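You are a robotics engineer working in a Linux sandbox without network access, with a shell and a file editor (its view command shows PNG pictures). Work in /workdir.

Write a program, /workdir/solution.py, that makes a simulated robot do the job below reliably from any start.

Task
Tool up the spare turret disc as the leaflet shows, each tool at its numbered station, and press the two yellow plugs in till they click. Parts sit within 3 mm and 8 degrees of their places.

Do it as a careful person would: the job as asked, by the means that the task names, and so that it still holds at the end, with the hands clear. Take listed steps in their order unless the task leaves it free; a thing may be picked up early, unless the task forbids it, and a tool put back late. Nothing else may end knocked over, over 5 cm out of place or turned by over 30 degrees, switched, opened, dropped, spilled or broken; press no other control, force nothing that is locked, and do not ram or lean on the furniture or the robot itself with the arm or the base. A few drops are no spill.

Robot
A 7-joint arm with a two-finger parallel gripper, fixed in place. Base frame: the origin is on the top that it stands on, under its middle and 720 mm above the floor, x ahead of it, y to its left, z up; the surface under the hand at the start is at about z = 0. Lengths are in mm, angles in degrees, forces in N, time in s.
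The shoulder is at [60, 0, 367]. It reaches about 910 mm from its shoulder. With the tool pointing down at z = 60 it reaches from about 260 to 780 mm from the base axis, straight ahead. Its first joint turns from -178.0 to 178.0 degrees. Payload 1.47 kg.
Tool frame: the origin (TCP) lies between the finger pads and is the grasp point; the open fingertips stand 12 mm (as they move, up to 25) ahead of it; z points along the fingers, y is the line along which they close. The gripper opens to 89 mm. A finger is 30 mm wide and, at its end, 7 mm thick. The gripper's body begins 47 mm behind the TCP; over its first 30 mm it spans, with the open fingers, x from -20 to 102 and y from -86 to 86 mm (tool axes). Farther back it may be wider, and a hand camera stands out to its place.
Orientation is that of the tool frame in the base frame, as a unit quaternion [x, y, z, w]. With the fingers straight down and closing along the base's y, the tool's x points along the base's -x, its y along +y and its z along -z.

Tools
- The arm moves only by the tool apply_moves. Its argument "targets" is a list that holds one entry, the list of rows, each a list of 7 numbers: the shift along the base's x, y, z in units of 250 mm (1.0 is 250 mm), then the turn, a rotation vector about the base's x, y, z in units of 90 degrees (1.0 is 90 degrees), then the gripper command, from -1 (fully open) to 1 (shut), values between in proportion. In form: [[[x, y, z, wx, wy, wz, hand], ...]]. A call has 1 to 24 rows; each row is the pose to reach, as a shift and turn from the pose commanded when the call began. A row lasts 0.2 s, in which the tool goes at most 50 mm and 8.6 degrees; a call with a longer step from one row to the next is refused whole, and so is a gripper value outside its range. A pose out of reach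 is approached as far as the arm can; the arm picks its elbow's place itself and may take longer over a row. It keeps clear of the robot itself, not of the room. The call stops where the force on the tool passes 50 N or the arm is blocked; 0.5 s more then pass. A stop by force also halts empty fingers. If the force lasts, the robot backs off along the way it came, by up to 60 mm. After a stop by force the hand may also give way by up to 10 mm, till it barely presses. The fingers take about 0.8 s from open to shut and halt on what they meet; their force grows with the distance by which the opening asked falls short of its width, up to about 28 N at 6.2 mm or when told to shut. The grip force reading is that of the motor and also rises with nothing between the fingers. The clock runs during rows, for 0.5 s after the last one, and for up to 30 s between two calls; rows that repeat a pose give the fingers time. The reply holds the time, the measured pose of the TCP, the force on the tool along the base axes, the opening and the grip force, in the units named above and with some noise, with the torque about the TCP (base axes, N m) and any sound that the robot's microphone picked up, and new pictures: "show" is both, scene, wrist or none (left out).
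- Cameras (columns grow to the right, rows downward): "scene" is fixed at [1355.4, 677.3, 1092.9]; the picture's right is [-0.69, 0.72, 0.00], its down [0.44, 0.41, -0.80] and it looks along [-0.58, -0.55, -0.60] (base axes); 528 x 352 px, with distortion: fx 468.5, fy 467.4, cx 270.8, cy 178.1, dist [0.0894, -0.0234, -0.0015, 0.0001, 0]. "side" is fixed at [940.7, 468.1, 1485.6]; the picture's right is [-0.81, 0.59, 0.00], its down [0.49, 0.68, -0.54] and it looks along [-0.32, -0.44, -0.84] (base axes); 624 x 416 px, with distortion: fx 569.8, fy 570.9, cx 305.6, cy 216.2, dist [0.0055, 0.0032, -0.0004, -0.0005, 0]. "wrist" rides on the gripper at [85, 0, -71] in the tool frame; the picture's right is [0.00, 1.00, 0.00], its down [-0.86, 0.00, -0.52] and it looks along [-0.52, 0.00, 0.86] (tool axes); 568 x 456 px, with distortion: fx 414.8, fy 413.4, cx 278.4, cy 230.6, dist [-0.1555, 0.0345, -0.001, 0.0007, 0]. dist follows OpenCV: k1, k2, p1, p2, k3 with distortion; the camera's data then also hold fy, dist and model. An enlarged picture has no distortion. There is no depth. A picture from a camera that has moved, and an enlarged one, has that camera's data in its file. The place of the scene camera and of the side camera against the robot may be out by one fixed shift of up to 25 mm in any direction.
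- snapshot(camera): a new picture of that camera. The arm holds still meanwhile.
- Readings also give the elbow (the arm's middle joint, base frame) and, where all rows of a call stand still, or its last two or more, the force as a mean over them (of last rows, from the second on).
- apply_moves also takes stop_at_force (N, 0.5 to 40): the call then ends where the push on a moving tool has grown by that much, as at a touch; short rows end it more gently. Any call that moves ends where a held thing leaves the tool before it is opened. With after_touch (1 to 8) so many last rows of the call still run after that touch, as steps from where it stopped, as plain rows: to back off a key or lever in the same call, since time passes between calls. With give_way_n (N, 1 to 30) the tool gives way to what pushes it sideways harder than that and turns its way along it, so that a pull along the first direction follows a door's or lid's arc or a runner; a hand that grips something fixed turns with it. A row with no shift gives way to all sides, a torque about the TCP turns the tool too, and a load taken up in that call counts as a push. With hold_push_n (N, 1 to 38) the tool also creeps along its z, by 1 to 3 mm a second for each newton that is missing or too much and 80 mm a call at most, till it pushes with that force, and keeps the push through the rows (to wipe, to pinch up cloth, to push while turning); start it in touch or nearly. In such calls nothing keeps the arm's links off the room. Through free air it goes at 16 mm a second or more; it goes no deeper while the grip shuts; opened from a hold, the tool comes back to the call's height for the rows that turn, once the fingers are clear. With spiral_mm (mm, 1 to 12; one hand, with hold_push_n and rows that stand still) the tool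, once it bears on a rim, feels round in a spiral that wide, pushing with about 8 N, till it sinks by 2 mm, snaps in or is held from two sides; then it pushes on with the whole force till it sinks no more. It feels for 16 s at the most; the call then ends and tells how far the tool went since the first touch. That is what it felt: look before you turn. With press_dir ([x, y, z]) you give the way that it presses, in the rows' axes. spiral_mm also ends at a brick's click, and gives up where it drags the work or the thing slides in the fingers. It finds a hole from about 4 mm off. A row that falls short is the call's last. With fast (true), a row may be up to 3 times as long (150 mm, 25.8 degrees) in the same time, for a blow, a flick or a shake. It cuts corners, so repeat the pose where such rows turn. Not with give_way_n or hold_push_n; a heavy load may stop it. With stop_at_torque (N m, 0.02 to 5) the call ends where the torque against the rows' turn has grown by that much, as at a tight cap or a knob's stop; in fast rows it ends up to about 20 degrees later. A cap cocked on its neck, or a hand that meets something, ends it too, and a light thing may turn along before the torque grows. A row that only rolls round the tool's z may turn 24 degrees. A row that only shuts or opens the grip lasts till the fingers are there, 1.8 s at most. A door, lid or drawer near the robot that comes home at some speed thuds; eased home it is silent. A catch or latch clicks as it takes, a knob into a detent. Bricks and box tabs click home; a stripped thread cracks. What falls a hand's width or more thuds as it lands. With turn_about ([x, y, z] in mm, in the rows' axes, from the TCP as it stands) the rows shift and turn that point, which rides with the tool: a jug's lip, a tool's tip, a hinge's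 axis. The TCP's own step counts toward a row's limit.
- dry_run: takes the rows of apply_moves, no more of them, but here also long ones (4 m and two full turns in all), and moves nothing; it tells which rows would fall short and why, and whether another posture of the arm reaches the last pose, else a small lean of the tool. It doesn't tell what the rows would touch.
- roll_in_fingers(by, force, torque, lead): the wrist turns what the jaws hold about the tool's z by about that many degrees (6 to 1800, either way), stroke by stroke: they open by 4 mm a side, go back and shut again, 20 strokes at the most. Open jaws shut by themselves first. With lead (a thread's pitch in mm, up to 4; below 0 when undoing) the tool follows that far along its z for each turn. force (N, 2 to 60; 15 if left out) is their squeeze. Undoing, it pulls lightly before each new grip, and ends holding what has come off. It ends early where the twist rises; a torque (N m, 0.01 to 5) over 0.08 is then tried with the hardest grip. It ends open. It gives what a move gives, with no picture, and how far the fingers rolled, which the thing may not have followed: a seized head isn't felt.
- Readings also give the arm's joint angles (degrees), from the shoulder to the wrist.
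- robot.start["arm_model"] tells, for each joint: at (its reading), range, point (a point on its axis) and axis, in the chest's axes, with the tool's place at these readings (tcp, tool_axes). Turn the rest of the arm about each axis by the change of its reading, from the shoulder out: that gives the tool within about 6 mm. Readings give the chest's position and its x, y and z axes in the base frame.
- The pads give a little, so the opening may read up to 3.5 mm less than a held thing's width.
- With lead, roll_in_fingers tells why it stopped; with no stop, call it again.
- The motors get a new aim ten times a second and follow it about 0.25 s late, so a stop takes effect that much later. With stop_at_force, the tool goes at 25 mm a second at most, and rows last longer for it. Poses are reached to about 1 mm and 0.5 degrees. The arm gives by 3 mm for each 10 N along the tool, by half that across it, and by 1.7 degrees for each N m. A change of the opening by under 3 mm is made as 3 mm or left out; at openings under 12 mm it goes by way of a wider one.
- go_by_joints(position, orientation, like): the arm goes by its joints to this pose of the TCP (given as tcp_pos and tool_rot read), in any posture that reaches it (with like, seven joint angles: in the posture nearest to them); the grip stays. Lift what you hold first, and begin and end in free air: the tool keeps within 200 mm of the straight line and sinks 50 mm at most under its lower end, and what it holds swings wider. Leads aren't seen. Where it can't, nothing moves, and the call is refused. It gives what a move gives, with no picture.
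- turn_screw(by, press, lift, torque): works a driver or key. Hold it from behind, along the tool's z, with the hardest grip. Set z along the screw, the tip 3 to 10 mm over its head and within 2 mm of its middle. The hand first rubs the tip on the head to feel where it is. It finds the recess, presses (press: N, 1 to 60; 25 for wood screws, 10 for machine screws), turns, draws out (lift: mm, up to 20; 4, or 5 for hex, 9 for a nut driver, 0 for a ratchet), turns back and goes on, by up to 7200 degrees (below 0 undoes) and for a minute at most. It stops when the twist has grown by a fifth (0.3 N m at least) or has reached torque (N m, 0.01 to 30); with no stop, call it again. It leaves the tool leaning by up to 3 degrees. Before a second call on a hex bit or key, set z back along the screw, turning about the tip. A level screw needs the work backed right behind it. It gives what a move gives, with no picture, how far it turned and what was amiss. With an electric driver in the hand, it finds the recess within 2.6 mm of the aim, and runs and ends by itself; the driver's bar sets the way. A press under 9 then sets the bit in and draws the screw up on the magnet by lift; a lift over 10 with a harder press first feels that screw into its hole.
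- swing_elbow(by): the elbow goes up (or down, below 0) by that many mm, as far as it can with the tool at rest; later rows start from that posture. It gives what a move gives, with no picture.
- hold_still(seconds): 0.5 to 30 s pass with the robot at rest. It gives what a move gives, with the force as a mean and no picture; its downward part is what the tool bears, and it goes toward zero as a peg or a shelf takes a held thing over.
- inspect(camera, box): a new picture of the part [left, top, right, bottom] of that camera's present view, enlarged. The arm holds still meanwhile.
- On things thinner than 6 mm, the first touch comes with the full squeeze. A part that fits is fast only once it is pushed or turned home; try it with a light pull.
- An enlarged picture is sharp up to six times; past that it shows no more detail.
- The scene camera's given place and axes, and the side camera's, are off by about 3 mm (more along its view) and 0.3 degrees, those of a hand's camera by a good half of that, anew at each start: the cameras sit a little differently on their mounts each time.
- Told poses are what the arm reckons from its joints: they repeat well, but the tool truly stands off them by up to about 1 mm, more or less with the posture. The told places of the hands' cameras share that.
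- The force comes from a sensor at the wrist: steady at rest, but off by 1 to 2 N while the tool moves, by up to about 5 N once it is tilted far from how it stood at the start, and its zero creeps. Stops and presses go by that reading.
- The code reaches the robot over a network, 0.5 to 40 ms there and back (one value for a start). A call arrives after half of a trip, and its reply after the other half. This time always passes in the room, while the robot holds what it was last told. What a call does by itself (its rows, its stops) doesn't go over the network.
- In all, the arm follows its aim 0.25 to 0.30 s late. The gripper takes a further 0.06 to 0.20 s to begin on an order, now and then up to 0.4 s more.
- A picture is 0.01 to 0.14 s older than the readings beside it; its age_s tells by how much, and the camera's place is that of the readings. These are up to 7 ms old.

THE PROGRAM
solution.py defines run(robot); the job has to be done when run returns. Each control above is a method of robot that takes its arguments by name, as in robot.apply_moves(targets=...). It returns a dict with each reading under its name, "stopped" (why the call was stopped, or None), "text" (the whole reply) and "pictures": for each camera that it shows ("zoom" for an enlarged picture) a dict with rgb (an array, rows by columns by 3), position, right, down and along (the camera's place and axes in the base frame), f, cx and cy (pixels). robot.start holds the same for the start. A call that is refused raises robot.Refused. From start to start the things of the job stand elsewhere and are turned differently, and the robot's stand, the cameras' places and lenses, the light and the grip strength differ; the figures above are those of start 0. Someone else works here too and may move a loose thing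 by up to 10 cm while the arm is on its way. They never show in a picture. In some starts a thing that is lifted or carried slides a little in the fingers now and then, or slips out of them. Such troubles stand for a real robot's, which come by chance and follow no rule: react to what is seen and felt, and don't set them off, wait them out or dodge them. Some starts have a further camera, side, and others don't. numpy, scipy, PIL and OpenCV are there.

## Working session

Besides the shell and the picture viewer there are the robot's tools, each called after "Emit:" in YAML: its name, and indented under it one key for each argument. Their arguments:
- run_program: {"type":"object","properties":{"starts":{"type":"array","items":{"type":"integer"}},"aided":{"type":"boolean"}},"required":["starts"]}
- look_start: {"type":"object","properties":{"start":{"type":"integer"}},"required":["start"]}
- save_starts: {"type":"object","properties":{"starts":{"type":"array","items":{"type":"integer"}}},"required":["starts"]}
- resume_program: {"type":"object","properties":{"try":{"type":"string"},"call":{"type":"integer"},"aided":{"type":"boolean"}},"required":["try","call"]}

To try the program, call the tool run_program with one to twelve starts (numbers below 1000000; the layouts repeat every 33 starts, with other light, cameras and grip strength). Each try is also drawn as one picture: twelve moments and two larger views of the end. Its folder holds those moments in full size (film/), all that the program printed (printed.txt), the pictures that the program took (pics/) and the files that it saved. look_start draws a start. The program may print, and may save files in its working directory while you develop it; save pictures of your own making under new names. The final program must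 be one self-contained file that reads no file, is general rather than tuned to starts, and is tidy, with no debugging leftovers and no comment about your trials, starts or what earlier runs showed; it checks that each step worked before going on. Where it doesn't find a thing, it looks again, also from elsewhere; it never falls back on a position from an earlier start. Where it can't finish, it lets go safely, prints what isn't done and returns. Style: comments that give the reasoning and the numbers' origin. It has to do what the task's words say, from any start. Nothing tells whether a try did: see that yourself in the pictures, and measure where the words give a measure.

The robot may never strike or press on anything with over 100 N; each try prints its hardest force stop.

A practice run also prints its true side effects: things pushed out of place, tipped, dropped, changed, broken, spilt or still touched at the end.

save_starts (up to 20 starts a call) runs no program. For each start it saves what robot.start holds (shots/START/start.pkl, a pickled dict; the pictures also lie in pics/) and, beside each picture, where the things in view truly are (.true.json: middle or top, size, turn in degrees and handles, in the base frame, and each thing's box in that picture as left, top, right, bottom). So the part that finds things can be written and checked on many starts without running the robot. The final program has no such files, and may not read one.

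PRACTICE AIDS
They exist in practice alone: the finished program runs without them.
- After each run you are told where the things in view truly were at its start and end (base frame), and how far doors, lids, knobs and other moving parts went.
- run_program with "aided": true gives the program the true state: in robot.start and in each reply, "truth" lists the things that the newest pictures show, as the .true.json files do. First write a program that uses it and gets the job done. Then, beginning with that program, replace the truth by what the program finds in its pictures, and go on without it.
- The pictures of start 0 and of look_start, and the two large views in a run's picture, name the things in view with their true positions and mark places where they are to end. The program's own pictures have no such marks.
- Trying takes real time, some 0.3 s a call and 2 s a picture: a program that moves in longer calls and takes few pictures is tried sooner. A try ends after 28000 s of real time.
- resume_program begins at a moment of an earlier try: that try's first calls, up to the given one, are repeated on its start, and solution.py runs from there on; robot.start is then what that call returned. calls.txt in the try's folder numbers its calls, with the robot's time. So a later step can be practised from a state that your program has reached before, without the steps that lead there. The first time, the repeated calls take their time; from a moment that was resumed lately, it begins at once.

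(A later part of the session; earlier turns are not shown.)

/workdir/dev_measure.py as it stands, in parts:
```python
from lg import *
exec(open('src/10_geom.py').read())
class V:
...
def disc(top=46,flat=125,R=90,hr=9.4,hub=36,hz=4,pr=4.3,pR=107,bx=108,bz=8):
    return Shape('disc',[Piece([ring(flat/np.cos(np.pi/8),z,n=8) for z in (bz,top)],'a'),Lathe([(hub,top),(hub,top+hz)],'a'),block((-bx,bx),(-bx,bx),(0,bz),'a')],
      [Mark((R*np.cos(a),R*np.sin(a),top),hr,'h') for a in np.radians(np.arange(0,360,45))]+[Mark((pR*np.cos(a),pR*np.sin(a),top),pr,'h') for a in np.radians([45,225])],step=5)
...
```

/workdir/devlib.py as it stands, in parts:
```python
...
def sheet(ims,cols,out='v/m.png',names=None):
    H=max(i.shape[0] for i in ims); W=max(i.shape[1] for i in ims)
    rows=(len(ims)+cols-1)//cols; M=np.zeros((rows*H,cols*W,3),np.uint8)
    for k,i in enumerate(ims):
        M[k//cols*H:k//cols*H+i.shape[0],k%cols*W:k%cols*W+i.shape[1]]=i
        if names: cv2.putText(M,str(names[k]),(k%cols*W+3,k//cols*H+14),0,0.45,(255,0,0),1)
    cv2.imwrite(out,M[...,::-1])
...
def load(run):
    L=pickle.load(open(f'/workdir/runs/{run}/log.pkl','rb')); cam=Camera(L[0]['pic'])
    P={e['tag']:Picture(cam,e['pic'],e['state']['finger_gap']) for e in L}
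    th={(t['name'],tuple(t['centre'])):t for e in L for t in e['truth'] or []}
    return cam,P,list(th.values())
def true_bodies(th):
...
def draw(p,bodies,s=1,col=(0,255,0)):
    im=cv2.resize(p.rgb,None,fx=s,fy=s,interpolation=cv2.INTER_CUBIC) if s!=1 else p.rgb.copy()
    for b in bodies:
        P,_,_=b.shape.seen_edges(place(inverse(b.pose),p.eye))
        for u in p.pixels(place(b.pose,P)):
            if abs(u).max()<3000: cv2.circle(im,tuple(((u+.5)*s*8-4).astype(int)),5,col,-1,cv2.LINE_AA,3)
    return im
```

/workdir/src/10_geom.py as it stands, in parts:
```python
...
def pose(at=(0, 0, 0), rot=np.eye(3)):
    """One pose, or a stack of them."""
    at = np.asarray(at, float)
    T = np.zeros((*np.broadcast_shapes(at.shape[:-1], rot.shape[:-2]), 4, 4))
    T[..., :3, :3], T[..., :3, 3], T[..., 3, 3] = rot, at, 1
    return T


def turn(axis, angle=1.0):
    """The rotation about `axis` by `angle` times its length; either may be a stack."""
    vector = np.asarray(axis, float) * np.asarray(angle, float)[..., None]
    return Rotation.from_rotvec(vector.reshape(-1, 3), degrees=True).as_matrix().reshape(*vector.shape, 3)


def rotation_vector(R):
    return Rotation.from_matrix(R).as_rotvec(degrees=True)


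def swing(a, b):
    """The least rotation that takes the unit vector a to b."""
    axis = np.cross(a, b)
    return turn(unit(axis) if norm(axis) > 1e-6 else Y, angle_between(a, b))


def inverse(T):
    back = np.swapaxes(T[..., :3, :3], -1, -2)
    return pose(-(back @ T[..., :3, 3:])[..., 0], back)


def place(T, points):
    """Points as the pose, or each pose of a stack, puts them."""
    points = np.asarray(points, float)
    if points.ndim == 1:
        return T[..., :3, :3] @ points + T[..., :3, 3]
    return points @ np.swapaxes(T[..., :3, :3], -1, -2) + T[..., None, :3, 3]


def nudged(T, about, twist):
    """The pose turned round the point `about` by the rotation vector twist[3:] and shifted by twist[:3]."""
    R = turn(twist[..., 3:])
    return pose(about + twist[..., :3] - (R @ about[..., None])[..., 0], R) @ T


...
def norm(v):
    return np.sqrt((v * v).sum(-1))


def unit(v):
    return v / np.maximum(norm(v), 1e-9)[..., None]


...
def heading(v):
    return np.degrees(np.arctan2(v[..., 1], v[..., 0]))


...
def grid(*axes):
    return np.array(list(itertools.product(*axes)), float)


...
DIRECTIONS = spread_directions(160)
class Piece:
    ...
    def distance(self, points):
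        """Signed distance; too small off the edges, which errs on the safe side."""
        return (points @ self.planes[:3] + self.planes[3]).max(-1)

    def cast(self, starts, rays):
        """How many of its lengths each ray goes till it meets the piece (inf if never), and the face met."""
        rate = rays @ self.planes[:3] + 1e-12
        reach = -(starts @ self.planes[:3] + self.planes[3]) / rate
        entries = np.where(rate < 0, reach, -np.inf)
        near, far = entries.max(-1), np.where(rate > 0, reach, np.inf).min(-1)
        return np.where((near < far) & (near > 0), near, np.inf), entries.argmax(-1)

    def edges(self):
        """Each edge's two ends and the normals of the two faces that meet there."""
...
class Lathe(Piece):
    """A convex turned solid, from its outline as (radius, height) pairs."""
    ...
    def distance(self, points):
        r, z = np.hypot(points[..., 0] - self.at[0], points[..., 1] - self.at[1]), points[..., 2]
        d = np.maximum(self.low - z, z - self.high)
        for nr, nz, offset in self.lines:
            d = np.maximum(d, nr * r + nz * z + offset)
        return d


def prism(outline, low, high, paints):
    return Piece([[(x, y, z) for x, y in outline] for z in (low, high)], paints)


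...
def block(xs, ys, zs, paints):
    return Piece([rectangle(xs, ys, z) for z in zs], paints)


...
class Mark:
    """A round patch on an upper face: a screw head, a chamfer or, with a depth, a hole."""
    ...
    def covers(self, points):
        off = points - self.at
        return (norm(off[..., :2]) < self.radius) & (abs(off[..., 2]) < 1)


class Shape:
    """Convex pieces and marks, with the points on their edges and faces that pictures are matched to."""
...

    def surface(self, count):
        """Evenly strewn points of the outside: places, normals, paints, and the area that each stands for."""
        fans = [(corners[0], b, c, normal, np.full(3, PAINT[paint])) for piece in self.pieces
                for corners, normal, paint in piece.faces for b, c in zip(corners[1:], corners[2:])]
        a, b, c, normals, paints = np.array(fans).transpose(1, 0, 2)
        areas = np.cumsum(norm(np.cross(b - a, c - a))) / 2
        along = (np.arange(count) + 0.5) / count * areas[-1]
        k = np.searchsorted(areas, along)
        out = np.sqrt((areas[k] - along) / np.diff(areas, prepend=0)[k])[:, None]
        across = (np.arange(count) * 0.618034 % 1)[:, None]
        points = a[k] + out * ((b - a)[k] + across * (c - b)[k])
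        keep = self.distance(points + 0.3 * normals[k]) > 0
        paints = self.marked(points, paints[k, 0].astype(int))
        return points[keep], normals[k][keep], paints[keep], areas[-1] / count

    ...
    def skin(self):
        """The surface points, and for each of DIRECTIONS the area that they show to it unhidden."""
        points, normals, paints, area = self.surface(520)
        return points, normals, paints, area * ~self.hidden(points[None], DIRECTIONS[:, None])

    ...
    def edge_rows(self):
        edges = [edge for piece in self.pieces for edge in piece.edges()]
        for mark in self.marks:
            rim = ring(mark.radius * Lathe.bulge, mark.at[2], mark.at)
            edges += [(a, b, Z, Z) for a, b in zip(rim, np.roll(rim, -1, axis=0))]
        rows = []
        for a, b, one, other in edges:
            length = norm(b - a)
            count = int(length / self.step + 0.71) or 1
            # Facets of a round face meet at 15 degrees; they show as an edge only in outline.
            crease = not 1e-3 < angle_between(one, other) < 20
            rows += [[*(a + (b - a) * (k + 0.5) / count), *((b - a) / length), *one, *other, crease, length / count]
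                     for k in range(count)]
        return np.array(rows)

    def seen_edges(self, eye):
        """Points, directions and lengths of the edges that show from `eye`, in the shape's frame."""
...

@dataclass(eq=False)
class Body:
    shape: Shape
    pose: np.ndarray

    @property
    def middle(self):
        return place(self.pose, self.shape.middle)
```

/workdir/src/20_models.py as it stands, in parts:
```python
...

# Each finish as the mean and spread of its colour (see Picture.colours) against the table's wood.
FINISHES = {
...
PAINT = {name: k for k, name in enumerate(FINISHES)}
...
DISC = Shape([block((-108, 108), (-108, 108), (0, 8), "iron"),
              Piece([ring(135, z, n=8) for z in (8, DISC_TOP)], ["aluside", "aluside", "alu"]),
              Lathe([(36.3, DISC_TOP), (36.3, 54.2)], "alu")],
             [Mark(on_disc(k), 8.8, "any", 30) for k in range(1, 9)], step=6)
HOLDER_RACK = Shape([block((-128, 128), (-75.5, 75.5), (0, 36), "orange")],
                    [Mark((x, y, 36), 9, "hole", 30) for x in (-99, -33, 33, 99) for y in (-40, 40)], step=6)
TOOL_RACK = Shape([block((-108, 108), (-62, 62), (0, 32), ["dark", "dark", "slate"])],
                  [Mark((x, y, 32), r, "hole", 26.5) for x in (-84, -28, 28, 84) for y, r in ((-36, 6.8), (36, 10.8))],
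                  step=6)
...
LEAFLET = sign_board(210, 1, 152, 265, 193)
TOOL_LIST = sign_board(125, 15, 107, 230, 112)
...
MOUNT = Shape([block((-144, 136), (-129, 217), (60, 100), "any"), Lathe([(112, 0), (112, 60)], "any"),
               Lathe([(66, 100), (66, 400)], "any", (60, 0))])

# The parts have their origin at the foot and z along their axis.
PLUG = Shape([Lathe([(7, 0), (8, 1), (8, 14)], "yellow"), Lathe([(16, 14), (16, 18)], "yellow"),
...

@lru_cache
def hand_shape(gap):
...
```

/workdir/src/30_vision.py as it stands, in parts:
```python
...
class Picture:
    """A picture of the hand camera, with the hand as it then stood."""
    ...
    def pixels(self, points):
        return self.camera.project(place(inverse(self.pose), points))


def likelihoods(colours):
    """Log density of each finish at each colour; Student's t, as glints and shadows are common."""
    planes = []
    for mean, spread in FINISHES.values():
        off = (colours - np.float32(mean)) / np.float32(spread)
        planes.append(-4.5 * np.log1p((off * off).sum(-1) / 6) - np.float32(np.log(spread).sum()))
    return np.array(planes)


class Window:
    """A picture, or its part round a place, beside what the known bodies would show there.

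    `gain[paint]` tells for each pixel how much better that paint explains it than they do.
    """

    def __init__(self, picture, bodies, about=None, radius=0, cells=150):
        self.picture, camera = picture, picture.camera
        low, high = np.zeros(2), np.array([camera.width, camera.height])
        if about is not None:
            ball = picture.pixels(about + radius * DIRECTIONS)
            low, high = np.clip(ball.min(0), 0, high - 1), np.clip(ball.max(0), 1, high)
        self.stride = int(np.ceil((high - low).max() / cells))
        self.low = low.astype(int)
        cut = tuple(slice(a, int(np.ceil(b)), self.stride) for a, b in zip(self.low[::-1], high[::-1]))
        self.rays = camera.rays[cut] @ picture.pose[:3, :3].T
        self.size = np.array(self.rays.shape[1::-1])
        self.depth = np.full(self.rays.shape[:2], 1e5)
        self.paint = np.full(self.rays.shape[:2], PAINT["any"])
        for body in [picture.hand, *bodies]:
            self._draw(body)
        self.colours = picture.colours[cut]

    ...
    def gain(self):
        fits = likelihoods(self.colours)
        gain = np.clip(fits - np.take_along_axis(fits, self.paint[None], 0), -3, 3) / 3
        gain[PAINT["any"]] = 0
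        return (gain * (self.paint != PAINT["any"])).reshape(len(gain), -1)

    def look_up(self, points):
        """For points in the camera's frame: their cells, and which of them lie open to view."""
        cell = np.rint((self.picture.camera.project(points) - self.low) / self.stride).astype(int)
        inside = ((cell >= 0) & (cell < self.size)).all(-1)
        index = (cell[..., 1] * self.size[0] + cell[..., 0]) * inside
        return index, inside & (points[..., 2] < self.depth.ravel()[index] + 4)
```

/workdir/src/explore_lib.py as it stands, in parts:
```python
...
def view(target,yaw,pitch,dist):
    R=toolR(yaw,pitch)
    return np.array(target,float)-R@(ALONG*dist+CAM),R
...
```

View /workdir/v/m.png

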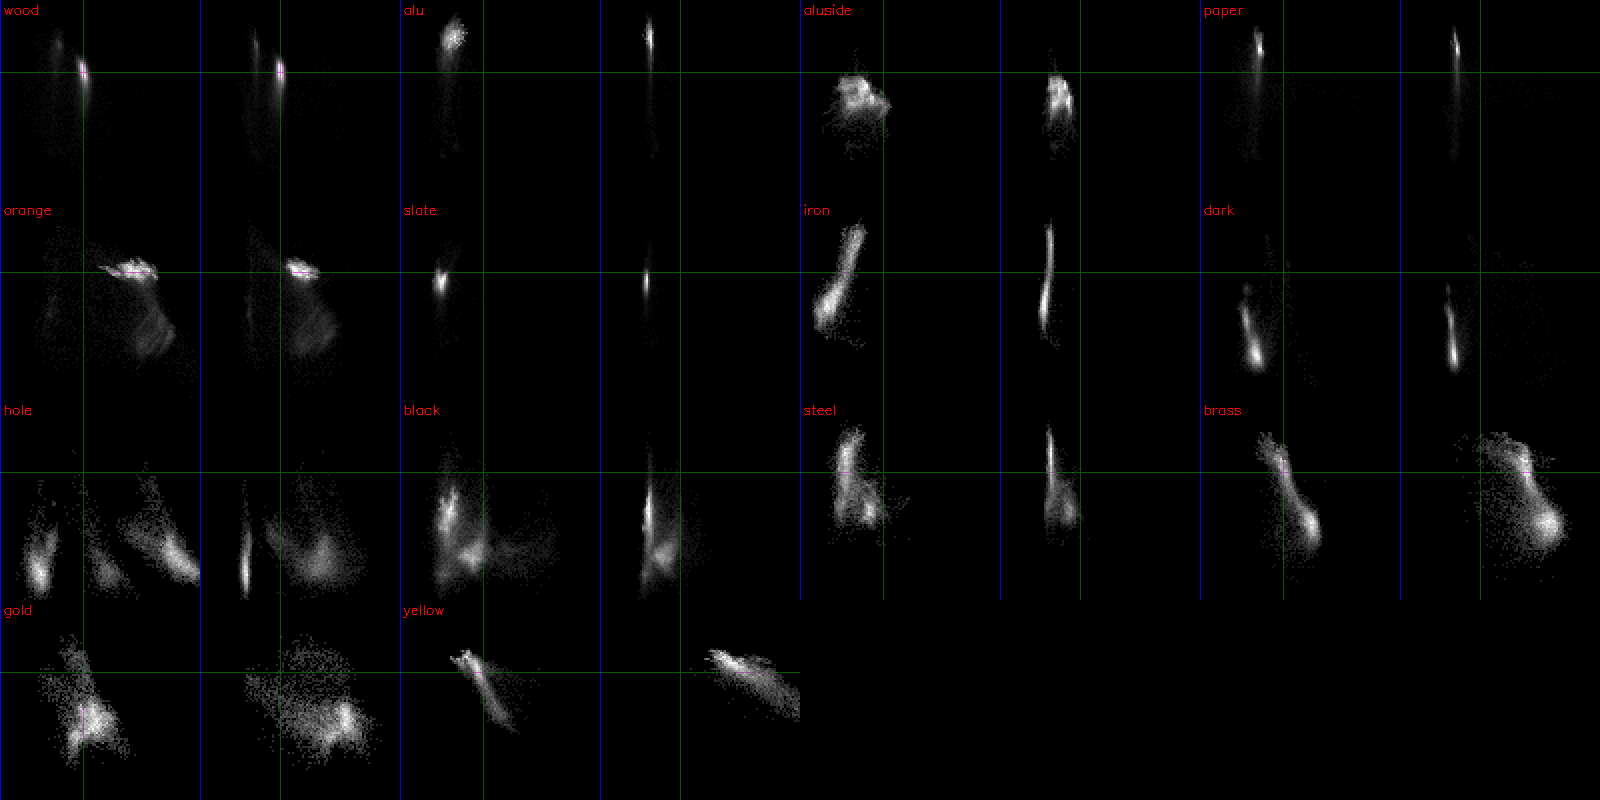

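```bash
cd /workdir; python3 - <<'E'
s=open('src/20_models.py').read()
a=s.index('# Each finish'); b=s.index('PAINT = ')
s=s[:a]+'''# Each finish as mean and spread of its colour against the table's wood (see Picture.colours):
# first as it looks when lit from above, then in shade or on a side that mirrors the table.
FINISHES = {
    "wood": [((0.0, 0.0, 0.0), (0.13, 0.02, 0.03)), ((-0.35, 0.02, 0.0), (0.22, 0.045, 0.04))],
    "alu": [((0.42, -0.19, -0.3), (0.13, 0.04, 0.025))],
    "aluside": [((-0.3, -0.13, -0.2), (0.2, 0.07, 0.06))],
    "paper": [((0.28, -0.14, -0.23), (0.15, 0.02, 0.02)), ((-0.3, -0.16, -0.24), (0.45, 0.06, 0.06))],
    "orange": [((0.0, 0.31, 0.2), (0.11, 0.08, 0.08)), ((-0.7, 0.42, 0.35), (0.28, 0.1, 0.13))],
    "slate": [((-0.14, -0.25, -0.34), (0.12, 0.025, 0.02))],
    "iron": [((-0.45, -0.33, -0.36), (0.18, 0.04, 0.03)), ((0.2, -0.2, -0.31), (0.25, 0.04, 0.03))],
    "dark": [((-0.95, -0.17, -0.27), (0.22, 0.04, 0.035))],
    "hole": [((-1.1, 0.1, 0.0), (0.28, 0.35, 0.35))],
    "black": [((-0.65, -0.21, -0.31), (0.32, 0.035, 0.03)), ((-1.05, -0.05, -0.14), (0.16, 0.09, 0.07))],
    "steel": [((0.0, -0.21, -0.3), (0.3, 0.04, 0.03)), ((-0.4, -0.09, -0.14), (0.17, 0.055, 0.05))],
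    "brass": [((0.08, -0.01, 0.45), (0.2, 0.06, 0.15)), ((-0.62, 0.11, 0.58), (0.22, 0.09, 0.17))],
    "yellow": [((0.1, -0.06, 0.55), (0.13, 0.06, 0.17)), ((-0.3, 0.05, 1.0), (0.25, 0.07, 0.3))],
    "any": [],
}
'''+s[b:]
s=s.replace('"gold"','"brass"')
a=s.index('# The parts have their origin'); b=s.index('@lru_cache')
s=s[:a]+'''
class Kind(Shape):
    """A kind of loose part.  Its origin is at its foot and z runs along its axis.

    `rests` are the directions that point up when it lies or leans, as (tilt from z, heading).
    """

    def __init__(self, name, paint, pieces, marks=(), *, rests, turned=True):
        super().__init__(pieces, marks)
        self.name, self.paint, self.turned = name, paint, turned
        self.rests = [swing(turn(Z, toward) @ turn(Y, tilt) @ Z, Z) for tilt, toward in [(0, 0), *rests]]
        self.length = self.corners[:, 2].max()


def drill(name, paint, length, point):
    return Kind(name, paint, [Lathe([(5, 0), (6, 1), (6, length - point), (1, length)], paint)], rests=[(90, 0)])


SHANK = Lathe([(6.5, 0), (8, 1.5), (8, 30)], "steel")
PLUG = Kind("plug", "yellow",
            [Lathe([(7, 0), (8, 1), (8, 14)], "yellow"), Lathe([(16, 14), (16, 18)], "yellow"),
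             Lathe([(9, 18), (9, 33), (8, 34)], "yellow")], rests=[(60, 0), (115, 0), (180, 0)])
SQUARE = Kind("square holder", "black",
              [SHANK, block((-20, 22), (-18, 18), (30, 64), "black"), Lathe([(3, 22), (3, 30)], "steel", (17, 0)),
               block((22, 44.5), (-5.8, 5.8), (50, 62), "steel"),
               prism([(35, 0), (42.5, -4.5), (50, 0), (42.5, 4.5)], 62, 65, "brass")],
              [Mark((x, 0, 64), 4.2, "steel") for x in (-9.5, 9.5)],
              rests=[(90, 0), (90, 90), (90, -90), (54, 180), (180, 0)], turned=False)
ROUND = Kind("round holder", "black",
             [SHANK, Lathe([(20, 30), (20, 62.5), (18.5, 64)], ["black", "black", "steel", "black"])],
             [Mark((0, 0, 64), 11.8, "steel"), Mark((0, 0, 64), 10.3, "black", 28)], rests=[(40, 0), (90, 0), (180, 0)])
SLEEVE = Kind("sleeve", "brass",
              [Lathe([(9, 0), (10, 1), (10, 26)], "brass"), Lathe([(14, 26), (14, 37), (13, 38)], "brass")],
              [Mark((0, 0, 38), 6.6, "hole", 40)], rests=[(81, 0), (180, 0)])
COUNTERSINK = Kind("countersink", "steel",
                   [Lathe([(5, 0), (6, 1), (6, 64)], "steel"),
                    Lathe([(6, 64), (12.5, 67), (12.5, 73), (0.3, 87)], "steel")], rests=[(84, 0)])
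SPOT_DRILL = drill("spot drill", "steel", 79, 6)
TAP = drill("thread tap", "black", 102, 3)
TWIST_DRILL = drill("twist drill", "brass", 121, 4)
KINDS = [PLUG, SQUARE, ROUND, SLEEVE, COUNTERSINK, SPOT_DRILL, TAP, TWIST_DRILL]


'''+s[b:]
open('src/20_models.py','w').write(s)

s=open('src/10_geom.py').read()
a=s.index('@dataclass(eq=False)')
s=s[:a]+'''@dataclass(eq=False)
class Body:
    """A shape at a pose.  A body that has moved is replaced by a new one."""
    shape: Shape
    pose: np.ndarray
    patches: dict = field(default_factory=dict)

    @property
    def middle(self):
        return place(self.pose, self.shape.middle)

    def patch(self, margin):
        """Its height on a 1 mm grid, widened by `margin` (narrowed if below 0), and that grid's first cell."""
        if 0 not in self.patches:
            corners = place(self.pose, self.shape.corners)[:, :2]
            low, high = np.floor(corners.min(0)).astype(int), np.ceil(corners.max(0)).astype(int) + 1
            sky = 1000.0
            starts = place(inverse(self.pose), np.dstack([*np.mgrid[low[0]:high[0], low[1]:high[1]], np.full(high - low, sky)]))
            down = -self.pose[2, :3]
            fall = np.minimum(np.min([piece.cast(starts, down)[0] for piece in self.shape.pieces], axis=0), sky)
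            heights = sky - fall
            for mark in self.shape.marks:
                heights[mark.covers(starts + fall[..., None] * down)] -= mark.depth
            self.patches[0] = heights.astype(np.float32), low
        if margin not in self.patches:
            (heights, low), pad = self.patches[0], abs(margin)
            brush = cv2.getStructuringElement(cv2.MORPH_ELLIPSE, (2 * pad + 1,) * 2)
            self.patches[margin] = (cv2.dilate if margin > 0 else cv2.erode)(np.pad(heights, pad), brush), low - pad
        return self.patches[margin]


class Relief:
    """The height of some bodies over the table.

    Near things the hand only ever moves straight up and down, so whatever is above it is clear all the way.
    """
    HALF = 1300

    def __init__(self, bodies, margin=0):
        self.heights = np.zeros((2 * self.HALF,) * 2, np.float32)
        for body in bodies:
            patch, low = body.patch(margin)
            a, b = np.clip([low + self.HALF, low + self.HALF + patch.shape], 0, 2 * self.HALF)
            skip = np.maximum(-low - self.HALF, 0)
            there = self.heights[a[0]:b[0], a[1]:b[1]]
            np.maximum(there, patch[skip[0]:skip[0] + there.shape[0], skip[1]:skip[1] + there.shape[1]], out=there)

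    def under(self, points):
        cell = np.clip(points[..., :2] + (self.HALF + 0.5), 0, 2 * self.HALF - 1).astype(int)
        return self.heights[cell[..., 0], cell[..., 1]]

    def room(self, points):
        """How far a cloud of points, or each of a stack, can sink before it touches."""
        return (points[..., 2] - self.under(points)).min(-1)
'''
open('src/10_geom.py','w').write(s)

s=open('src/30_vision.py').read()
a=s.index('def likelihoods'); b=s.index('class Window')
s=s[:a]+'''def likelihoods(colours):
    """Log density of each finish at each colour, over a floor that stands for glints and stray things."""
    fits = np.full((len(FINISHES), *colours.shape[:-1]), -1.5, np.float32)
    for fit, looks in zip(fits, FINISHES.values()):
        for mean, spread in looks:
            off = (colours - np.float32(mean)) / np.float32(spread)
            np.maximum(fit, -0.5 * np.einsum("...k,...k", off, off) - np.float32(np.log(spread).sum()), out=fit)
    return fits


'''+s[b:]
s+='''

def windows_on(pictures, bodies, about, radius, most=5):
    """Windows round a place, of the pictures that show most of it."""
    def shown(picture):
        ball = picture.pixels(about + 0.5 * radius * DIRECTIONS)
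        return ((ball > 0) & (ball < picture.rgb.shape[1::-1])).all(1).mean()

    windows = [Window(picture, bodies, about, radius) for picture in pictures if shown(picture) > 0.25]
    core = about + 0.4 * radius * DIRECTIONS
    core[:, 2] = abs(core[:, 2])

    def worth(window):
        index, shows = window.look_up(place(inverse(window.picture.pose), core))
        return (shows & (window.paint.ravel()[index] != PAINT["any"])).mean() / norm(window.picture.eye - about)

    return sorted(windows, key=worth, reverse=True)[:most]


def evidence(shape, poses, windows, every=1):
    """For each pose: the area (mm2, summed over the windows) that speaks for it less the area that
    speaks against it, and the whole area that was in view."""
    points, normals, paints, areas = shape.skin
    points, normals, paints = points[::every], normals[::every], paints[::every]
    total, seen = np.zeros((2, len(poses)))
    back = inverse(poses)
    for window in windows:
        eye = place(back, window.picture.eye)
        facing = (eye @ normals.T - (points * normals).sum(1)) / norm(eye - shape.middle)[:, None]
        shown = areas[((eye - shape.middle) @ DIRECTIONS.T).argmax(1), ::every] * np.maximum(facing, 0) * every
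        k, j = np.nonzero(shown * (paints != PAINT["any"]))
        index, shows = window.look_up(place(inverse(window.picture.pose) @ poses, points)[k, j])
        weight = shown[k, j] * (shows & (window.paint.ravel()[index] != PAINT["any"]))
        total += np.bincount(k, weight * window.gain[paints[j], index], len(poses))
        seen += np.bincount(k, weight, len(poses))
    return total, seen


def climb(shape, seeds, windows, spread, settle=lambda poses: poses):
    """Random hill climbing from several poses at once, in ever smaller steps; the weaker ones drop out.

    `spread` is the first size of the steps in x, y, z and about them; `settle` sets poses down.
    Returns the best pose, its evidence, and the share of its area that agrees.
    """
    random = np.random.default_rng(0)
    for size in np.geomspace(1, 0.12, 9):
        steps = random.normal(size=(len(seeds), 28, 6)) * spread * size
        steps[:, 0] = 0
        steps[:, 1:10, 3:] = 0
        tries = settle(nudged(seeds[:, None], place(seeds, shape.middle)[:, None], steps).reshape(-1, 4, 4))
        total, seen = evidence(shape, tries, windows, 2 if size > 0.4 else 1)
        best = total.reshape(len(seeds), -1).argmax(1) + 28 * np.arange(len(seeds))
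        best = best[np.argsort(-total[best])][:max(2, len(seeds) * 3 // 4)]
        seeds = tries[best]
    return seeds[0], total[best[0]], total[best[0]] / (seen[best[0]] + 1)


def plan_view(windows, cells, height):
    """Each paint's mean gain over a grid of places at that height."""
    points = np.dstack([cells, np.full(cells.shape[:2], height)])
    total, count = np.zeros((len(FINISHES), *cells.shape[:2]), np.float32), np.full(cells.shape[:2], 0.7, np.float32)
    for window in windows:
        index, shows = window.look_up(place(inverse(window.picture.pose), points))
        shows &= window.paint.ravel()[index] != PAINT["any"]
        total[:, shows] += window.gain[:, index[shows]]
        count += shows
    return total / count


def cells_over(low, high, step):
    return np.dstack(np.meshgrid(np.arange(low[0], high[0], step), np.arange(low[1], high[1], step), indexing="ij"))


def peaks(values, cells, least):
    """Places where the values are greatest in their neighbourhood, the greatest first."""
    top = (values >= cv2.dilate(values, np.ones((7, 7)))) & (values > least)
    return cells[top][np.argsort(-values[top])]
'''
open('src/30_vision.py','w').write(s)
E
cat > src/35_scene.py <<'E'


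# ----------------------------------------------------------------- the scene

def find_table(pictures):
    """The table as the rectangle round the largest stretch of wood at z = 0."""
    cells = cells_over((-1200, -1200), (1200, 1200), 10)
    votes = np.zeros(cells.shape[:2])
    for picture in pictures:
        window = Window(picture, [Body(MOUNT, np.eye(4))])
        index, shows = window.look_up(place(inverse(picture.pose), np.dstack([cells, 0 * votes])))
        wooden = likelihoods(window.colours)[PAINT["wood"]].ravel() > 3
        votes += shows * np.where(wooden[index], 1, -0.4)
    wood = cv2.morphologyEx((votes > 0).astype(np.uint8), cv2.MORPH_OPEN, np.ones((4, 4)))
    count, labels, stats, _ = cv2.connectedComponentsWithStats(wood)
    if count < 2:
        return None
    top = np.isin(labels, 1 + np.flatnonzero(stats[1:, cv2.CC_STAT_AREA] > 0.15 * stats[1:, cv2.CC_STAT_AREA].max()))
    (x, y), (length, width), angle = cv2.minAreaRect(cells[top].astype(np.float32))
    slab = block((-length / 2, length / 2), (-width / 2, width / 2), (-30, 0), "wood")
    return Body(Shape([slab]), pose((x, y, 0), turn(Z, angle)))


def find_fixture(shape, paint, height, pictures, bodies, plans, cells):
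    """A large thing that stands flat on the table, sought round the broadest patches of its paint."""
    broad = cv2.GaussianBlur(np.maximum(plans[height][PAINT[paint]], 0), (0, 0), 5)
    spots = [spot for spot in peaks(broad, cells, 0.2)
             if all(b.shape.distance(place(inverse(b.pose), (*spot, 20))) > 10 for b in bodies)]
    found = []
    for spot in spots[:3]:
        about = np.array([*spot, shape.middle[2]])
        windows = windows_on(pictures, bodies, about, shape.radius + 90)
        x, y, yaw = grid(range(-90, 91, 30), range(-90, 91, 30), range(0, 360, 15)).T
        seeds = pose(np.column_stack([x, y, 0 * x]) + about, turn(Z, yaw)) @ pose(-shape.middle)
        seeds = seeds[np.argsort(-evidence(shape, seeds, windows, 3)[0])[:10]]
        found.append(climb(shape, seeds, windows, (12, 12, 0, 0, 0, 6)))
    return max(found, key=lambda f: f[1], default=None)
E
cat > t1.py <<'E'
from devlib import *
np.set_printoptions(suppress=True,linewidth=200)
ims=[]
for r in sorted(glob.glob('runs/011_*')):
    cam,P,th=load(r[5:]); TB=true_bodies(th); pics=[p for k,p in P.items() if k[0]=='s']; t=time.time()
    table=find_table(pics); B=[table,Body(MOUNT,np.eye(4))]
    c=place(table.pose,table.shape.corners); cells=cells_over(c.min(0),c.max(0),8)
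    W=[Window(p,B) for p in pics]; plans={h:plan_view(W,cells,h) for h in (35,50,110)}
    out=[]
    for S,paint,h in ((HOLDER_RACK,'orange',35),(DISC,'alu',50),(TOOL_RACK,'slate',35),(LEAFLET,'paper',110),(TOOL_LIST,'paper',110)):
        f=find_fixture(S,paint,h,pics,B,plans,cells)
        if f is None: out.append(None); continue
        B.append(Body(S,f[0])); tb=[b for b in TB if b.shape is S]
        d=inverse(tb[0].pose)@f[0] if tb else np.eye(4)
        out.append('%.0f,%.0f,%.0f (%.2f)'%(d[0,3],d[1,3],heading(d[:3,0]),f[2]))
    print(r[9:],place(inverse(TB[0].pose),c[:4])[:,:2].round().min(0),place(inverse(TB[0].pose),c[:4])[:,:2].round().max(0),out,round(time.time()-t,1))
E
sed -i "s/\[1-8\]0_/[1-8][05]_/" devlib.py; python3 t1.py
```

```text
start0 [-690. -490.] [710. 400.] ['-0,-2,179 (0.92)', '1,0,92 (0.98)', '-0,-0,0 (0.89)', '0,0,0 (0.99)', '4,1,-3 (0.99)'] 2.1
start13 [-680. -490.] [700. 400.] ['-2,2,180 (0.94)', '4,-0,90 (0.96)', '1,2,0 (0.91)', '-20,-11,9 (0.99)', '9,10,-1 (0.98)'] 1.4
start14 [-689. -512.] [711. 386.] ['2,-1,-0 (0.94)', '-0,1,179 (0.98)', '-1,-1,-0 (0.91)', '0,0,0 (0.94)', '4,-2,-3 (1.00)'] 1.7
start15 [-689. -512.] [718. 393.] ['4,-1,0 (0.93)', '-0,-2,91 (0.99)', '-0,-2,0 (0.91)', '0,0,0 (0.99)', '-5,6,-0 (0.95)'] 1.7
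start2 [-690. -500.] [710. 400.] ['2,-1,-180 (0.92)', '-3,-0,-91 (0.97)', '-0,-1,0 (0.87)', '0,0,0 (1.00)', '7,3,-5 (0.97)'] 1.4
start21 [-680. -490.] [700. 410.] ['-2,-1,-179 (0.89)', '-0,-0,-89 (0.98)', '0,2,0 (0.92)', '0,0,0 (0.99)', '2,3,-3 (0.98)'] 1.4
start25 [-696. -506.] [697. 385.] ['1,-3,-1 (0.76)', '0,-2,89 (0.98)', '-0,-1,0 (0.92)', '-16,-5,0 (0.99)', '-3,8,4 (0.97)'] 1.6
start27 [-680. -490.] [700. 400.] ['-0,0,179 (0.91)', '2,-2,89 (0.98)', '0,-1,-0 (0.87)', '0,0,0 (0.98)', '1,-3,-1 (1.00)'] 1.2
start3 [-680. -490.] [700. 400.] ['-1,2,180 (0.93)', '-0,-1,-88 (0.97)', '1,1,0 (0.88)', '0,0,0 (0.98)', '3,9,-6 (0.97)'] 1.4
start4 [-690. -490.] [700. 400.] ['-0,-1,0 (0.93)', '-3,0,-88 (0.96)', '-1,-1,0 (0.91)', '0,0,0 (0.96)', '-9,12,-0 (0.95)'] 1.4
start5 [-689. -506.] [704. 392.] ['-1,2,1 (0.95)', '-0,-0,89 (0.97)', '-1,-1,1 (0.87)', '-26,-13,9 (0.96)', '-5,5,1 (0.98)'] 1.6
start51 [-690. -500.] [710. 410.] ['4,0,0 (0.90)', '-4,1,-177 (0.99)', '1,-2,-0 (0.92)', '0,0,0 (0.95)', '-1,-0,0 (1.00)'] 1.5
```

```bash
cd /workdir; python3 - <<'E'
s=open('src/10_geom.py').read()
s=s.replace('''for corners, normal, paint in piece.faces for b, c in zip(corners[1:], corners[2:])]''','''for corners, normal, paint in piece.faces if paint in paints for b, c in zip(corners[1:], corners[2:])]''')
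s=s.replace("def surface(self, count):","def surface(self, count, paints):").replace("self.surface(520)",'self.surface(520, set(PAINT) - {"any"})')
s=s.replace('''        edges = [edge for piece in self.pieces for edge in piece.edges()]''','''        edges = [edge for piece in self.pieces if piece.faces[1][2] != "any" for edge in piece.edges()]''')
open('src/10_geom.py','w').write(s)
s=open('src/30_vision.py').read()
s=s.replace('''        self.stride = int(''','''        self.range = 1.0 if about is None else norm(about - picture.eye)
        self.stride = int(''')
s=s.replace('''        index, shows = window.look_up(place(inverse(window.picture.pose) @ poses, points)[k, j])
        weight = shown[k, j] * (shows''','''        seen_at = place(inverse(window.picture.pose) @ poses, points)[k, j]
        index, shows = window.look_up(seen_at)
        weight = shown[k, j] * (window.range / norm(seen_at)) ** 2 * (shows''')
s=s.replace('''def plan_view''','''def edge_terms(body, window, reach):
    """Matches the body's edges to colour steps up to `reach` pixels to their side.

    Returns the pixels that each edge point should move, its weight, the point in the camera's
    frame, and how many pixels a shift of the point by 1 mm along each axis is worth.
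    """
    picture, project = window.picture, window.picture.camera.project
    points, ways, lengths = body.shape.seen_edges(place(inverse(body.pose), picture.eye))
    to_camera = inverse(picture.pose) @ body.pose
    points, ways = place(to_camera, points), ways @ to_camera[:3, :3].T
    pixels = project(points)
    along = project(points + 0.1 * ways) - pixels
    across = unit(along)[:, ::-1] * [1, -1]
    keep = np.ones(len(points), bool)
    for side in (-1, 1):  # both sides of the edge must be clear of the fingers and of nearer things
        aside = np.column_stack([across, 0 * lengths]) * points[:, 2:] * side * (reach + 2) / picture.camera.f[0]
        keep &= window.look_up((points + aside) * (1 - 8 / points[:, 2:]))[1]
    keep &= window.look_up(points)[1]
    points, pixels, across, spans = points[keep], pixels[keep], across[keep], (10 * norm(along) * lengths)[keep]
    if not keep.any():
        return spans, spans, points, points
    steps = np.arange(-reach - 1.5, reach + 1.6, 0.5)
    profile = 0
    for beside in (-1, 0, 1):
        spots = np.float32(pixels[:, None] + steps[:, None] * across[:, None] + beside * across[:, None, ::-1] * [1, -1])
        profile += cv2.remap(picture.smooth, spots[..., 0], spots[..., 1], cv2.INTER_LINEAR, None, cv2.BORDER_REPLICATE) / 3
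    rise, steps = norm(profile[:, 2:] - profile[:, :-2]), steps[2:-2]
    before, here, after = rise[:, :-2], rise[:, 1:-1], rise[:, 2:]
    contrast = here * (here >= before) * (here >= after) / (profile[:, 2:-2].mean(-1) + 40)
    best = np.arange(len(rise)), (np.minimum(contrast, 0.18) * np.exp(-(steps / (0.85 * reach)) ** 2)).argmax(1)
    bend = np.minimum(before[best] - 2 * here[best] + after[best], -1e-6)
    moves = steps[best[1]] + np.clip(0.25 * (before[best] - after[best]) / bend, -0.25, 0.25)
    weights = np.clip((contrast[best] - 0.02) / 0.07, 0, 1) * np.minimum(spans / 4, 1)
    rates = np.column_stack([((project(points + 0.1 * axis) - pixels) * across).sum(1) * 10 for axis in (X, Y, Z)])
    return moves, weights, points, rates


def fit_edges(body, windows, spread, reaches=(6, 4, 3, 2, 2), seat_spread=None):
    """Moves the body till its edges lie on those of the pictures (Gauss-Newton with a robust loss).

    `spread` is how far it is expected to move along and about the base's axes, or a 6x6 matrix
    whose columns are such moves.  With `seat_spread` the camera's seat is corrected as well.
    Returns the fitted body, the share of clear edges that match, and the pose's 6x6 covariance.
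    """
    camera = windows[0].picture.camera
    freedom = np.zeros((12, 12))
    freedom[:6, :6] = np.diag(spread) if np.ndim(spread) == 1 else spread
    freedom[6:, 6:] = np.diag(seat_spread or np.zeros(6))
    gone = np.zeros(12)
    for reach in reaches:
        terms = []
        for window in windows:
            moves, weights, points, rates = edge_terms(body, window, reach)
            R = window.picture.pose[:3, :3]
            levers = place(window.picture.pose, points) - body.middle
            terms.append(np.column_stack([moves, weights, rates @ R.T, np.radians(np.cross(levers, rates @ R.T)),
                                          -rates, -np.radians(np.cross(points, rates))]))
        terms = np.vstack(terms)
        moves, weights, J = terms[:, 0], terms[:, 1], terms[:, 2:] @ freedom
        step = np.zeros(12)
        for _ in range(6):
            # Neighbouring points err alike, so each counts as a measurement good to 1.5 pixels only.
            trust = weights / (1 + ((moves - J @ step) / (0.3 * reach)) ** 2) / 1.5 ** 2
            doubt = np.linalg.inv(J.T @ (J * trust[:, None]) + np.eye(12))
            step = doubt @ (J.T @ (trust * moves) - gone)
        gone += step
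        twist = freedom @ step
        body = Body(body.shape, nudged(body.pose, body.middle, twist[:6]))
        camera.seat = camera.seat @ pose(twist[6:9], turn(twist[9:]))
    matched = weights @ (abs(moves - J @ step) < 0.8) / max(len(weights), 1)
    return body, matched, (freedom @ doubt @ freedom.T)[:6, :6]


def plan_view''')
open('src/30_vision.py','w').write(s)
E
cat >> src/35_scene.py <<'E'


def read_numbers(disc, pictures):
    """The disc turned so that its x axis points to station 1, and how well the print agreed.

    The numbers are compared with drawn ones.  They stand upright for someone at the disc's middle.
    """
    size = 48
    u, v = (np.mgrid[:size, :size][::-1] - size / 2) * 0.5
    drawn, seen = [], []
    for k in range(1, 9):
        digit = np.zeros((size, size), np.uint8)
        cv2.putText(digit, str(k), (10, 39), cv2.FONT_HERSHEY_SIMPLEX, 1.45, 255, 4)
        drawn.append(cv2.GaussianBlur(digit.astype(np.float32), (0, 0), 2))
        spots = place(disc.pose @ pose(rot=turn(Z, 45 * (k - 1))), np.dstack([NUMBER_RADIUS - v, -u, 0 * u + DISC_TOP]))
        views = [cv2.remap(p.colours[..., 0], *np.float32(p.pixels(spots)).transpose(2, 0, 1), cv2.INTER_LINEAR,
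                           borderValue=np.nan) for p in pictures]
        seen.append(-np.median(np.nan_to_num(views, nan=0.4), axis=0))
    drawn, seen = (unit(a - a.mean(1, keepdims=True)) for a in (np.reshape(drawn, (8, -1)), np.reshape(seen, (8, -1))))
    agreement = [(drawn * np.roll(seen, -k, axis=0)).sum(1).mean() for k in range(8)]
    print(np.round(agreement,2)); read_numbers.im=np.vstack([np.hstack(a.reshape(8,size,size)) for a in (drawn,np.roll(seen,-np.argmax(agreement),axis=0))]) #dev
    first = np.argmax(agreement)
    return Body(DISC, disc.pose @ pose(rot=turn(Z, 45 * first))), agreement[first] - np.sort(agreement)[-2]
E
cat > t1.py <<'E'
from devlib import *
np.set_printoptions(suppress=True,linewidth=200)
ims=[]
for r in sorted(glob.glob('runs/011_*')):
    cam,P,th=load(r[5:]); TB=true_bodies(th); pics=[p for k,p in P.items() if k[0]=='s']; cal=[p for k,p in P.items() if k[0]=='c']; t=time.time()
    table=find_table(pics); B=[table,Body(MOUNT,np.eye(4))]
    c=place(table.pose,table.shape.corners); cells=cells_over(c.min(0),c.max(0),8)
    W=[Window(p,B) for p in pics]; plans={h:plan_view(W,cells,h) for h in (35,50,110)}
    out=[]
    for S,paint,h in ((DISC,'alu',50),(HOLDER_RACK,'orange',35),(TOOL_RACK,'slate',35),(LEAFLET,'paper',110),(TOOL_LIST,'paper',110)):
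        f=find_fixture(S,paint,h,pics,B,plans,cells)
        b=Body(S,f[0]); b,m,_=fit_edges(b,windows_on(pics,B,b.middle,S.radius+20),(8,8,0,0,0,4),(10,8,6,4,3,2))
        if S is DISC:
            b,m,cov=fit_edges(b,windows_on(cal,B,b.middle,S.radius+20)+windows_on(pics,B,b.middle,S.radius+20,3),(3,3,0,0,0,2),(10,8,6,4,3,2,2),(2,2,2,.3,.3,.3))
            b,marg=read_numbers(b,cal); print('seat',cam.seat[:3,3].round(2),rotation_vector(cam.seat[:3,:3]).round(2),b.pose[:2,3].round(1),heading(b.pose[:3,0]).round(2))
        B.append(b); tb=[b for b in TB if b.shape is S]
        d=inverse(tb[0].pose)@b.pose if tb else np.eye(4)
        out.append('%.1f,%.1f,%.1f (%.2f %.2f)'%(d[0,3],d[1,3],heading(d[:3,0]),f[2],m))
    print(r[9:],out,round(time.time()-t,1))
sheet([draw(p,B[2:]) for p in cal]+[cv2.cvtColor(np.uint8(np.clip(read_numbers.im*2500+80,0,255)),cv2.COLOR_GRAY2RGB)]+[draw(pics[k],B[2:]) for k in (7,8)],3)
E
python3 t1.py
```

```text
[0.41 0.38 0.33 0.39 0.34 0.43 0.43 0.29]
seat [-2.81 -0.77 -2.8 ] [-0.21  0.15  0.09] [ 299.7 -278.9] 45.11
start0 ['1.1,0.3,-44.9 (0.97 0.61)', '-0.2,-0.9,-0.3 (0.91 0.38)', '-0.3,0.7,-0.0 (0.91 0.42)', '0.0,0.0,0.0 (0.98 0.55)', '3.3,13.8,0.5 (0.92 0.37)'] 2.7
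[0.43 0.29 0.41 0.38 0.33 0.38 0.34 0.43]
seat [-1.19  0.71 -1.8 ] [0.34 0.25 0.18] [ 299.4 -280. ] 44.94
start13 ['-0.0,0.6,-45.1 (0.96 0.62)', '-0.3,-0.9,-0.1 (0.94 0.59)', '-0.6,-0.1,-0.0 (0.92 0.55)', '-0.9,0.4,-0.0 (0.97 0.49)', '4.4,13.0,0.4 (0.96 0.38)'] 2.1
[0.4  0.37 0.33 0.38 0.33 0.43 0.42 0.29]
seat [-0.68  2.6  -0.17] [ 0.16  0.03 -0.07] [374.7  49.5] 89.88
start14 ['0.2,-0.1,-45.1 (0.99 0.62)', '0.7,-0.7,-0.2 (0.94 0.59)', '0.7,-0.4,0.1 (0.90 0.41)', '0.0,0.0,0.0 (0.96 0.50)', '1.6,7.6,2.4 (0.95 0.30)'] 2.3
[0.34 0.45 0.43 0.3  0.42 0.39 0.34 0.4 ]
seat [-0.94  0.2   2.36] [-0.28  0.04 -0.01] [375.  -20.3] 90.05
start15 ['0.2,-0.5,-45.0 (0.99 0.63)', '0.9,0.3,0.1 (0.93 0.58)', '0.6,0.1,-0.0 (0.92 0.51)', '0.0,0.0,0.0 (0.98 0.44)', '2.0,10.3,2.6 (0.90 0.27)'] 2.3
[0.33 0.38 0.34 0.43 0.42 0.29 0.4  0.37]
seat [-1.01  2.99  1.1 ] [ 0.16 -0.    0.17] [ 250.5 -280. ] 44.93
start2 ['0.0,-0.5,-45.1 (0.98 0.65)', '0.8,-0.6,-0.1 (0.91 0.51)', '0.4,0.4,-0.1 (0.88 0.51)', '0.0,0.0,0.0 (0.98 0.64)', '-1.2,12.6,-0.1 (0.94 0.37)'] 1.9
[0.34 0.44 0.43 0.3  0.41 0.38 0.34 0.39]
seat [ 1.   -0.13 -1.02] [ 0.09  0.03 -0.1 ] [ 250.  -230.3] 44.94
start21 ['-0.3,0.0,-45.1 (0.98 0.64)', '0.3,-0.8,179.9 (0.90 0.52)', '-0.5,-0.0,-0.1 (0.93 0.51)', '0.0,0.0,0.0 (0.98 0.59)', '-1.3,11.7,0.4 (0.91 0.35)'] 2.0
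[0.41 0.38 0.34 0.39 0.34 0.44 0.43 0.29]
seat [-1.53  0.05 -0.95] [0.02 0.04 0.1 ] [410.2  85.4] 89.83
start25 ['-0.2,-0.4,-45.2 (0.98 0.63)', '1.0,-0.8,-0.2 (0.77 0.59)', '0.4,-0.6,0.1 (0.91 0.42)', '-0.5,-0.7,-0.1 (0.97 0.55)', '0.0,8.9,2.9 (0.92 0.27)'] 2.2
[0.4  0.37 0.34 0.39 0.34 0.43 0.42 0.29]
seat [-0.99  1.47 -2.09] [0.2  0.28 0.03] [ 349.6 -280.8] 44.83
start27 ['-0.8,0.4,-45.2 (0.98 0.65)', '-0.1,-1.8,-0.2 (0.91 0.50)', '-0.8,-0.6,-0.0 (0.88 0.48)', '0.0,0.0,0.0 (0.97 0.63)', '1.1,12.1,0.6 (0.91 0.35)'] 1.9
[0.34 0.39 0.35 0.44 0.44 0.3  0.41 0.39]
seat [-0.3   0.24 -4.99] [ 0.09  0.05 -0.01] [ 199.8 -280.1] 45.07
start3 ['-0.1,0.2,-44.9 (0.97 0.67)', '0.0,-0.2,0.0 (0.94 0.55)', '-0.6,-0.0,0.0 (0.90 0.49)', '0.0,0.0,0.0 (0.99 0.52)', '7.9,13.2,0.4 (0.92 0.28)'] 2.1
[0.33 0.38 0.33 0.42 0.42 0.28 0.4  0.37]
seat [-0.64  0.74 -1.37] [-0.03  0.02  0.17] [ 198.8 -279.8] 44.99
start4 ['0.2,1.2,-45.0 (0.96 0.58)', '-1.0,-1.9,-0.3 (0.93 0.42)', '-0.5,0.6,-0.1 (0.91 0.43)', '0.0,0.0,0.0 (0.94 0.49)', '5.1,14.2,-0.4 (0.93 0.40)'] 2.1
[0.4  0.37 0.34 0.38 0.34 0.43 0.42 0.29]
seat [ 2.7  -0.5  -2.71] [ 0.05 -0.37  0.05] [409.5  84. ] 90.31
start5 ['-0.7,1.1,-44.7 (0.98 0.62)', '-0.3,0.5,0.4 (0.95 0.44)', '-0.4,-0.8,0.1 (0.89 0.35)', '-1.4,2.5,0.7 (0.95 0.42)', '3.2,10.5,2.4 (0.94 0.28)'] 2.2
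[0.35 0.4  0.35 0.45 0.44 0.31 0.42 0.39]
seat [-0.37  0.21  0.48] [-0.21  0.03 -0.14] [ 300.2 -230.2] 44.92
start51 ['-0.2,-0.2,-45.1 (0.98 0.64)', '0.6,-0.5,-0.1 (0.90 0.55)', '0.0,-0.4,-0.1 (0.93 0.45)', '0.0,0.0,0.0 (0.98 0.46)', '-1.8,7.8,-2.6 (0.92 0.27)'] 2.2
```

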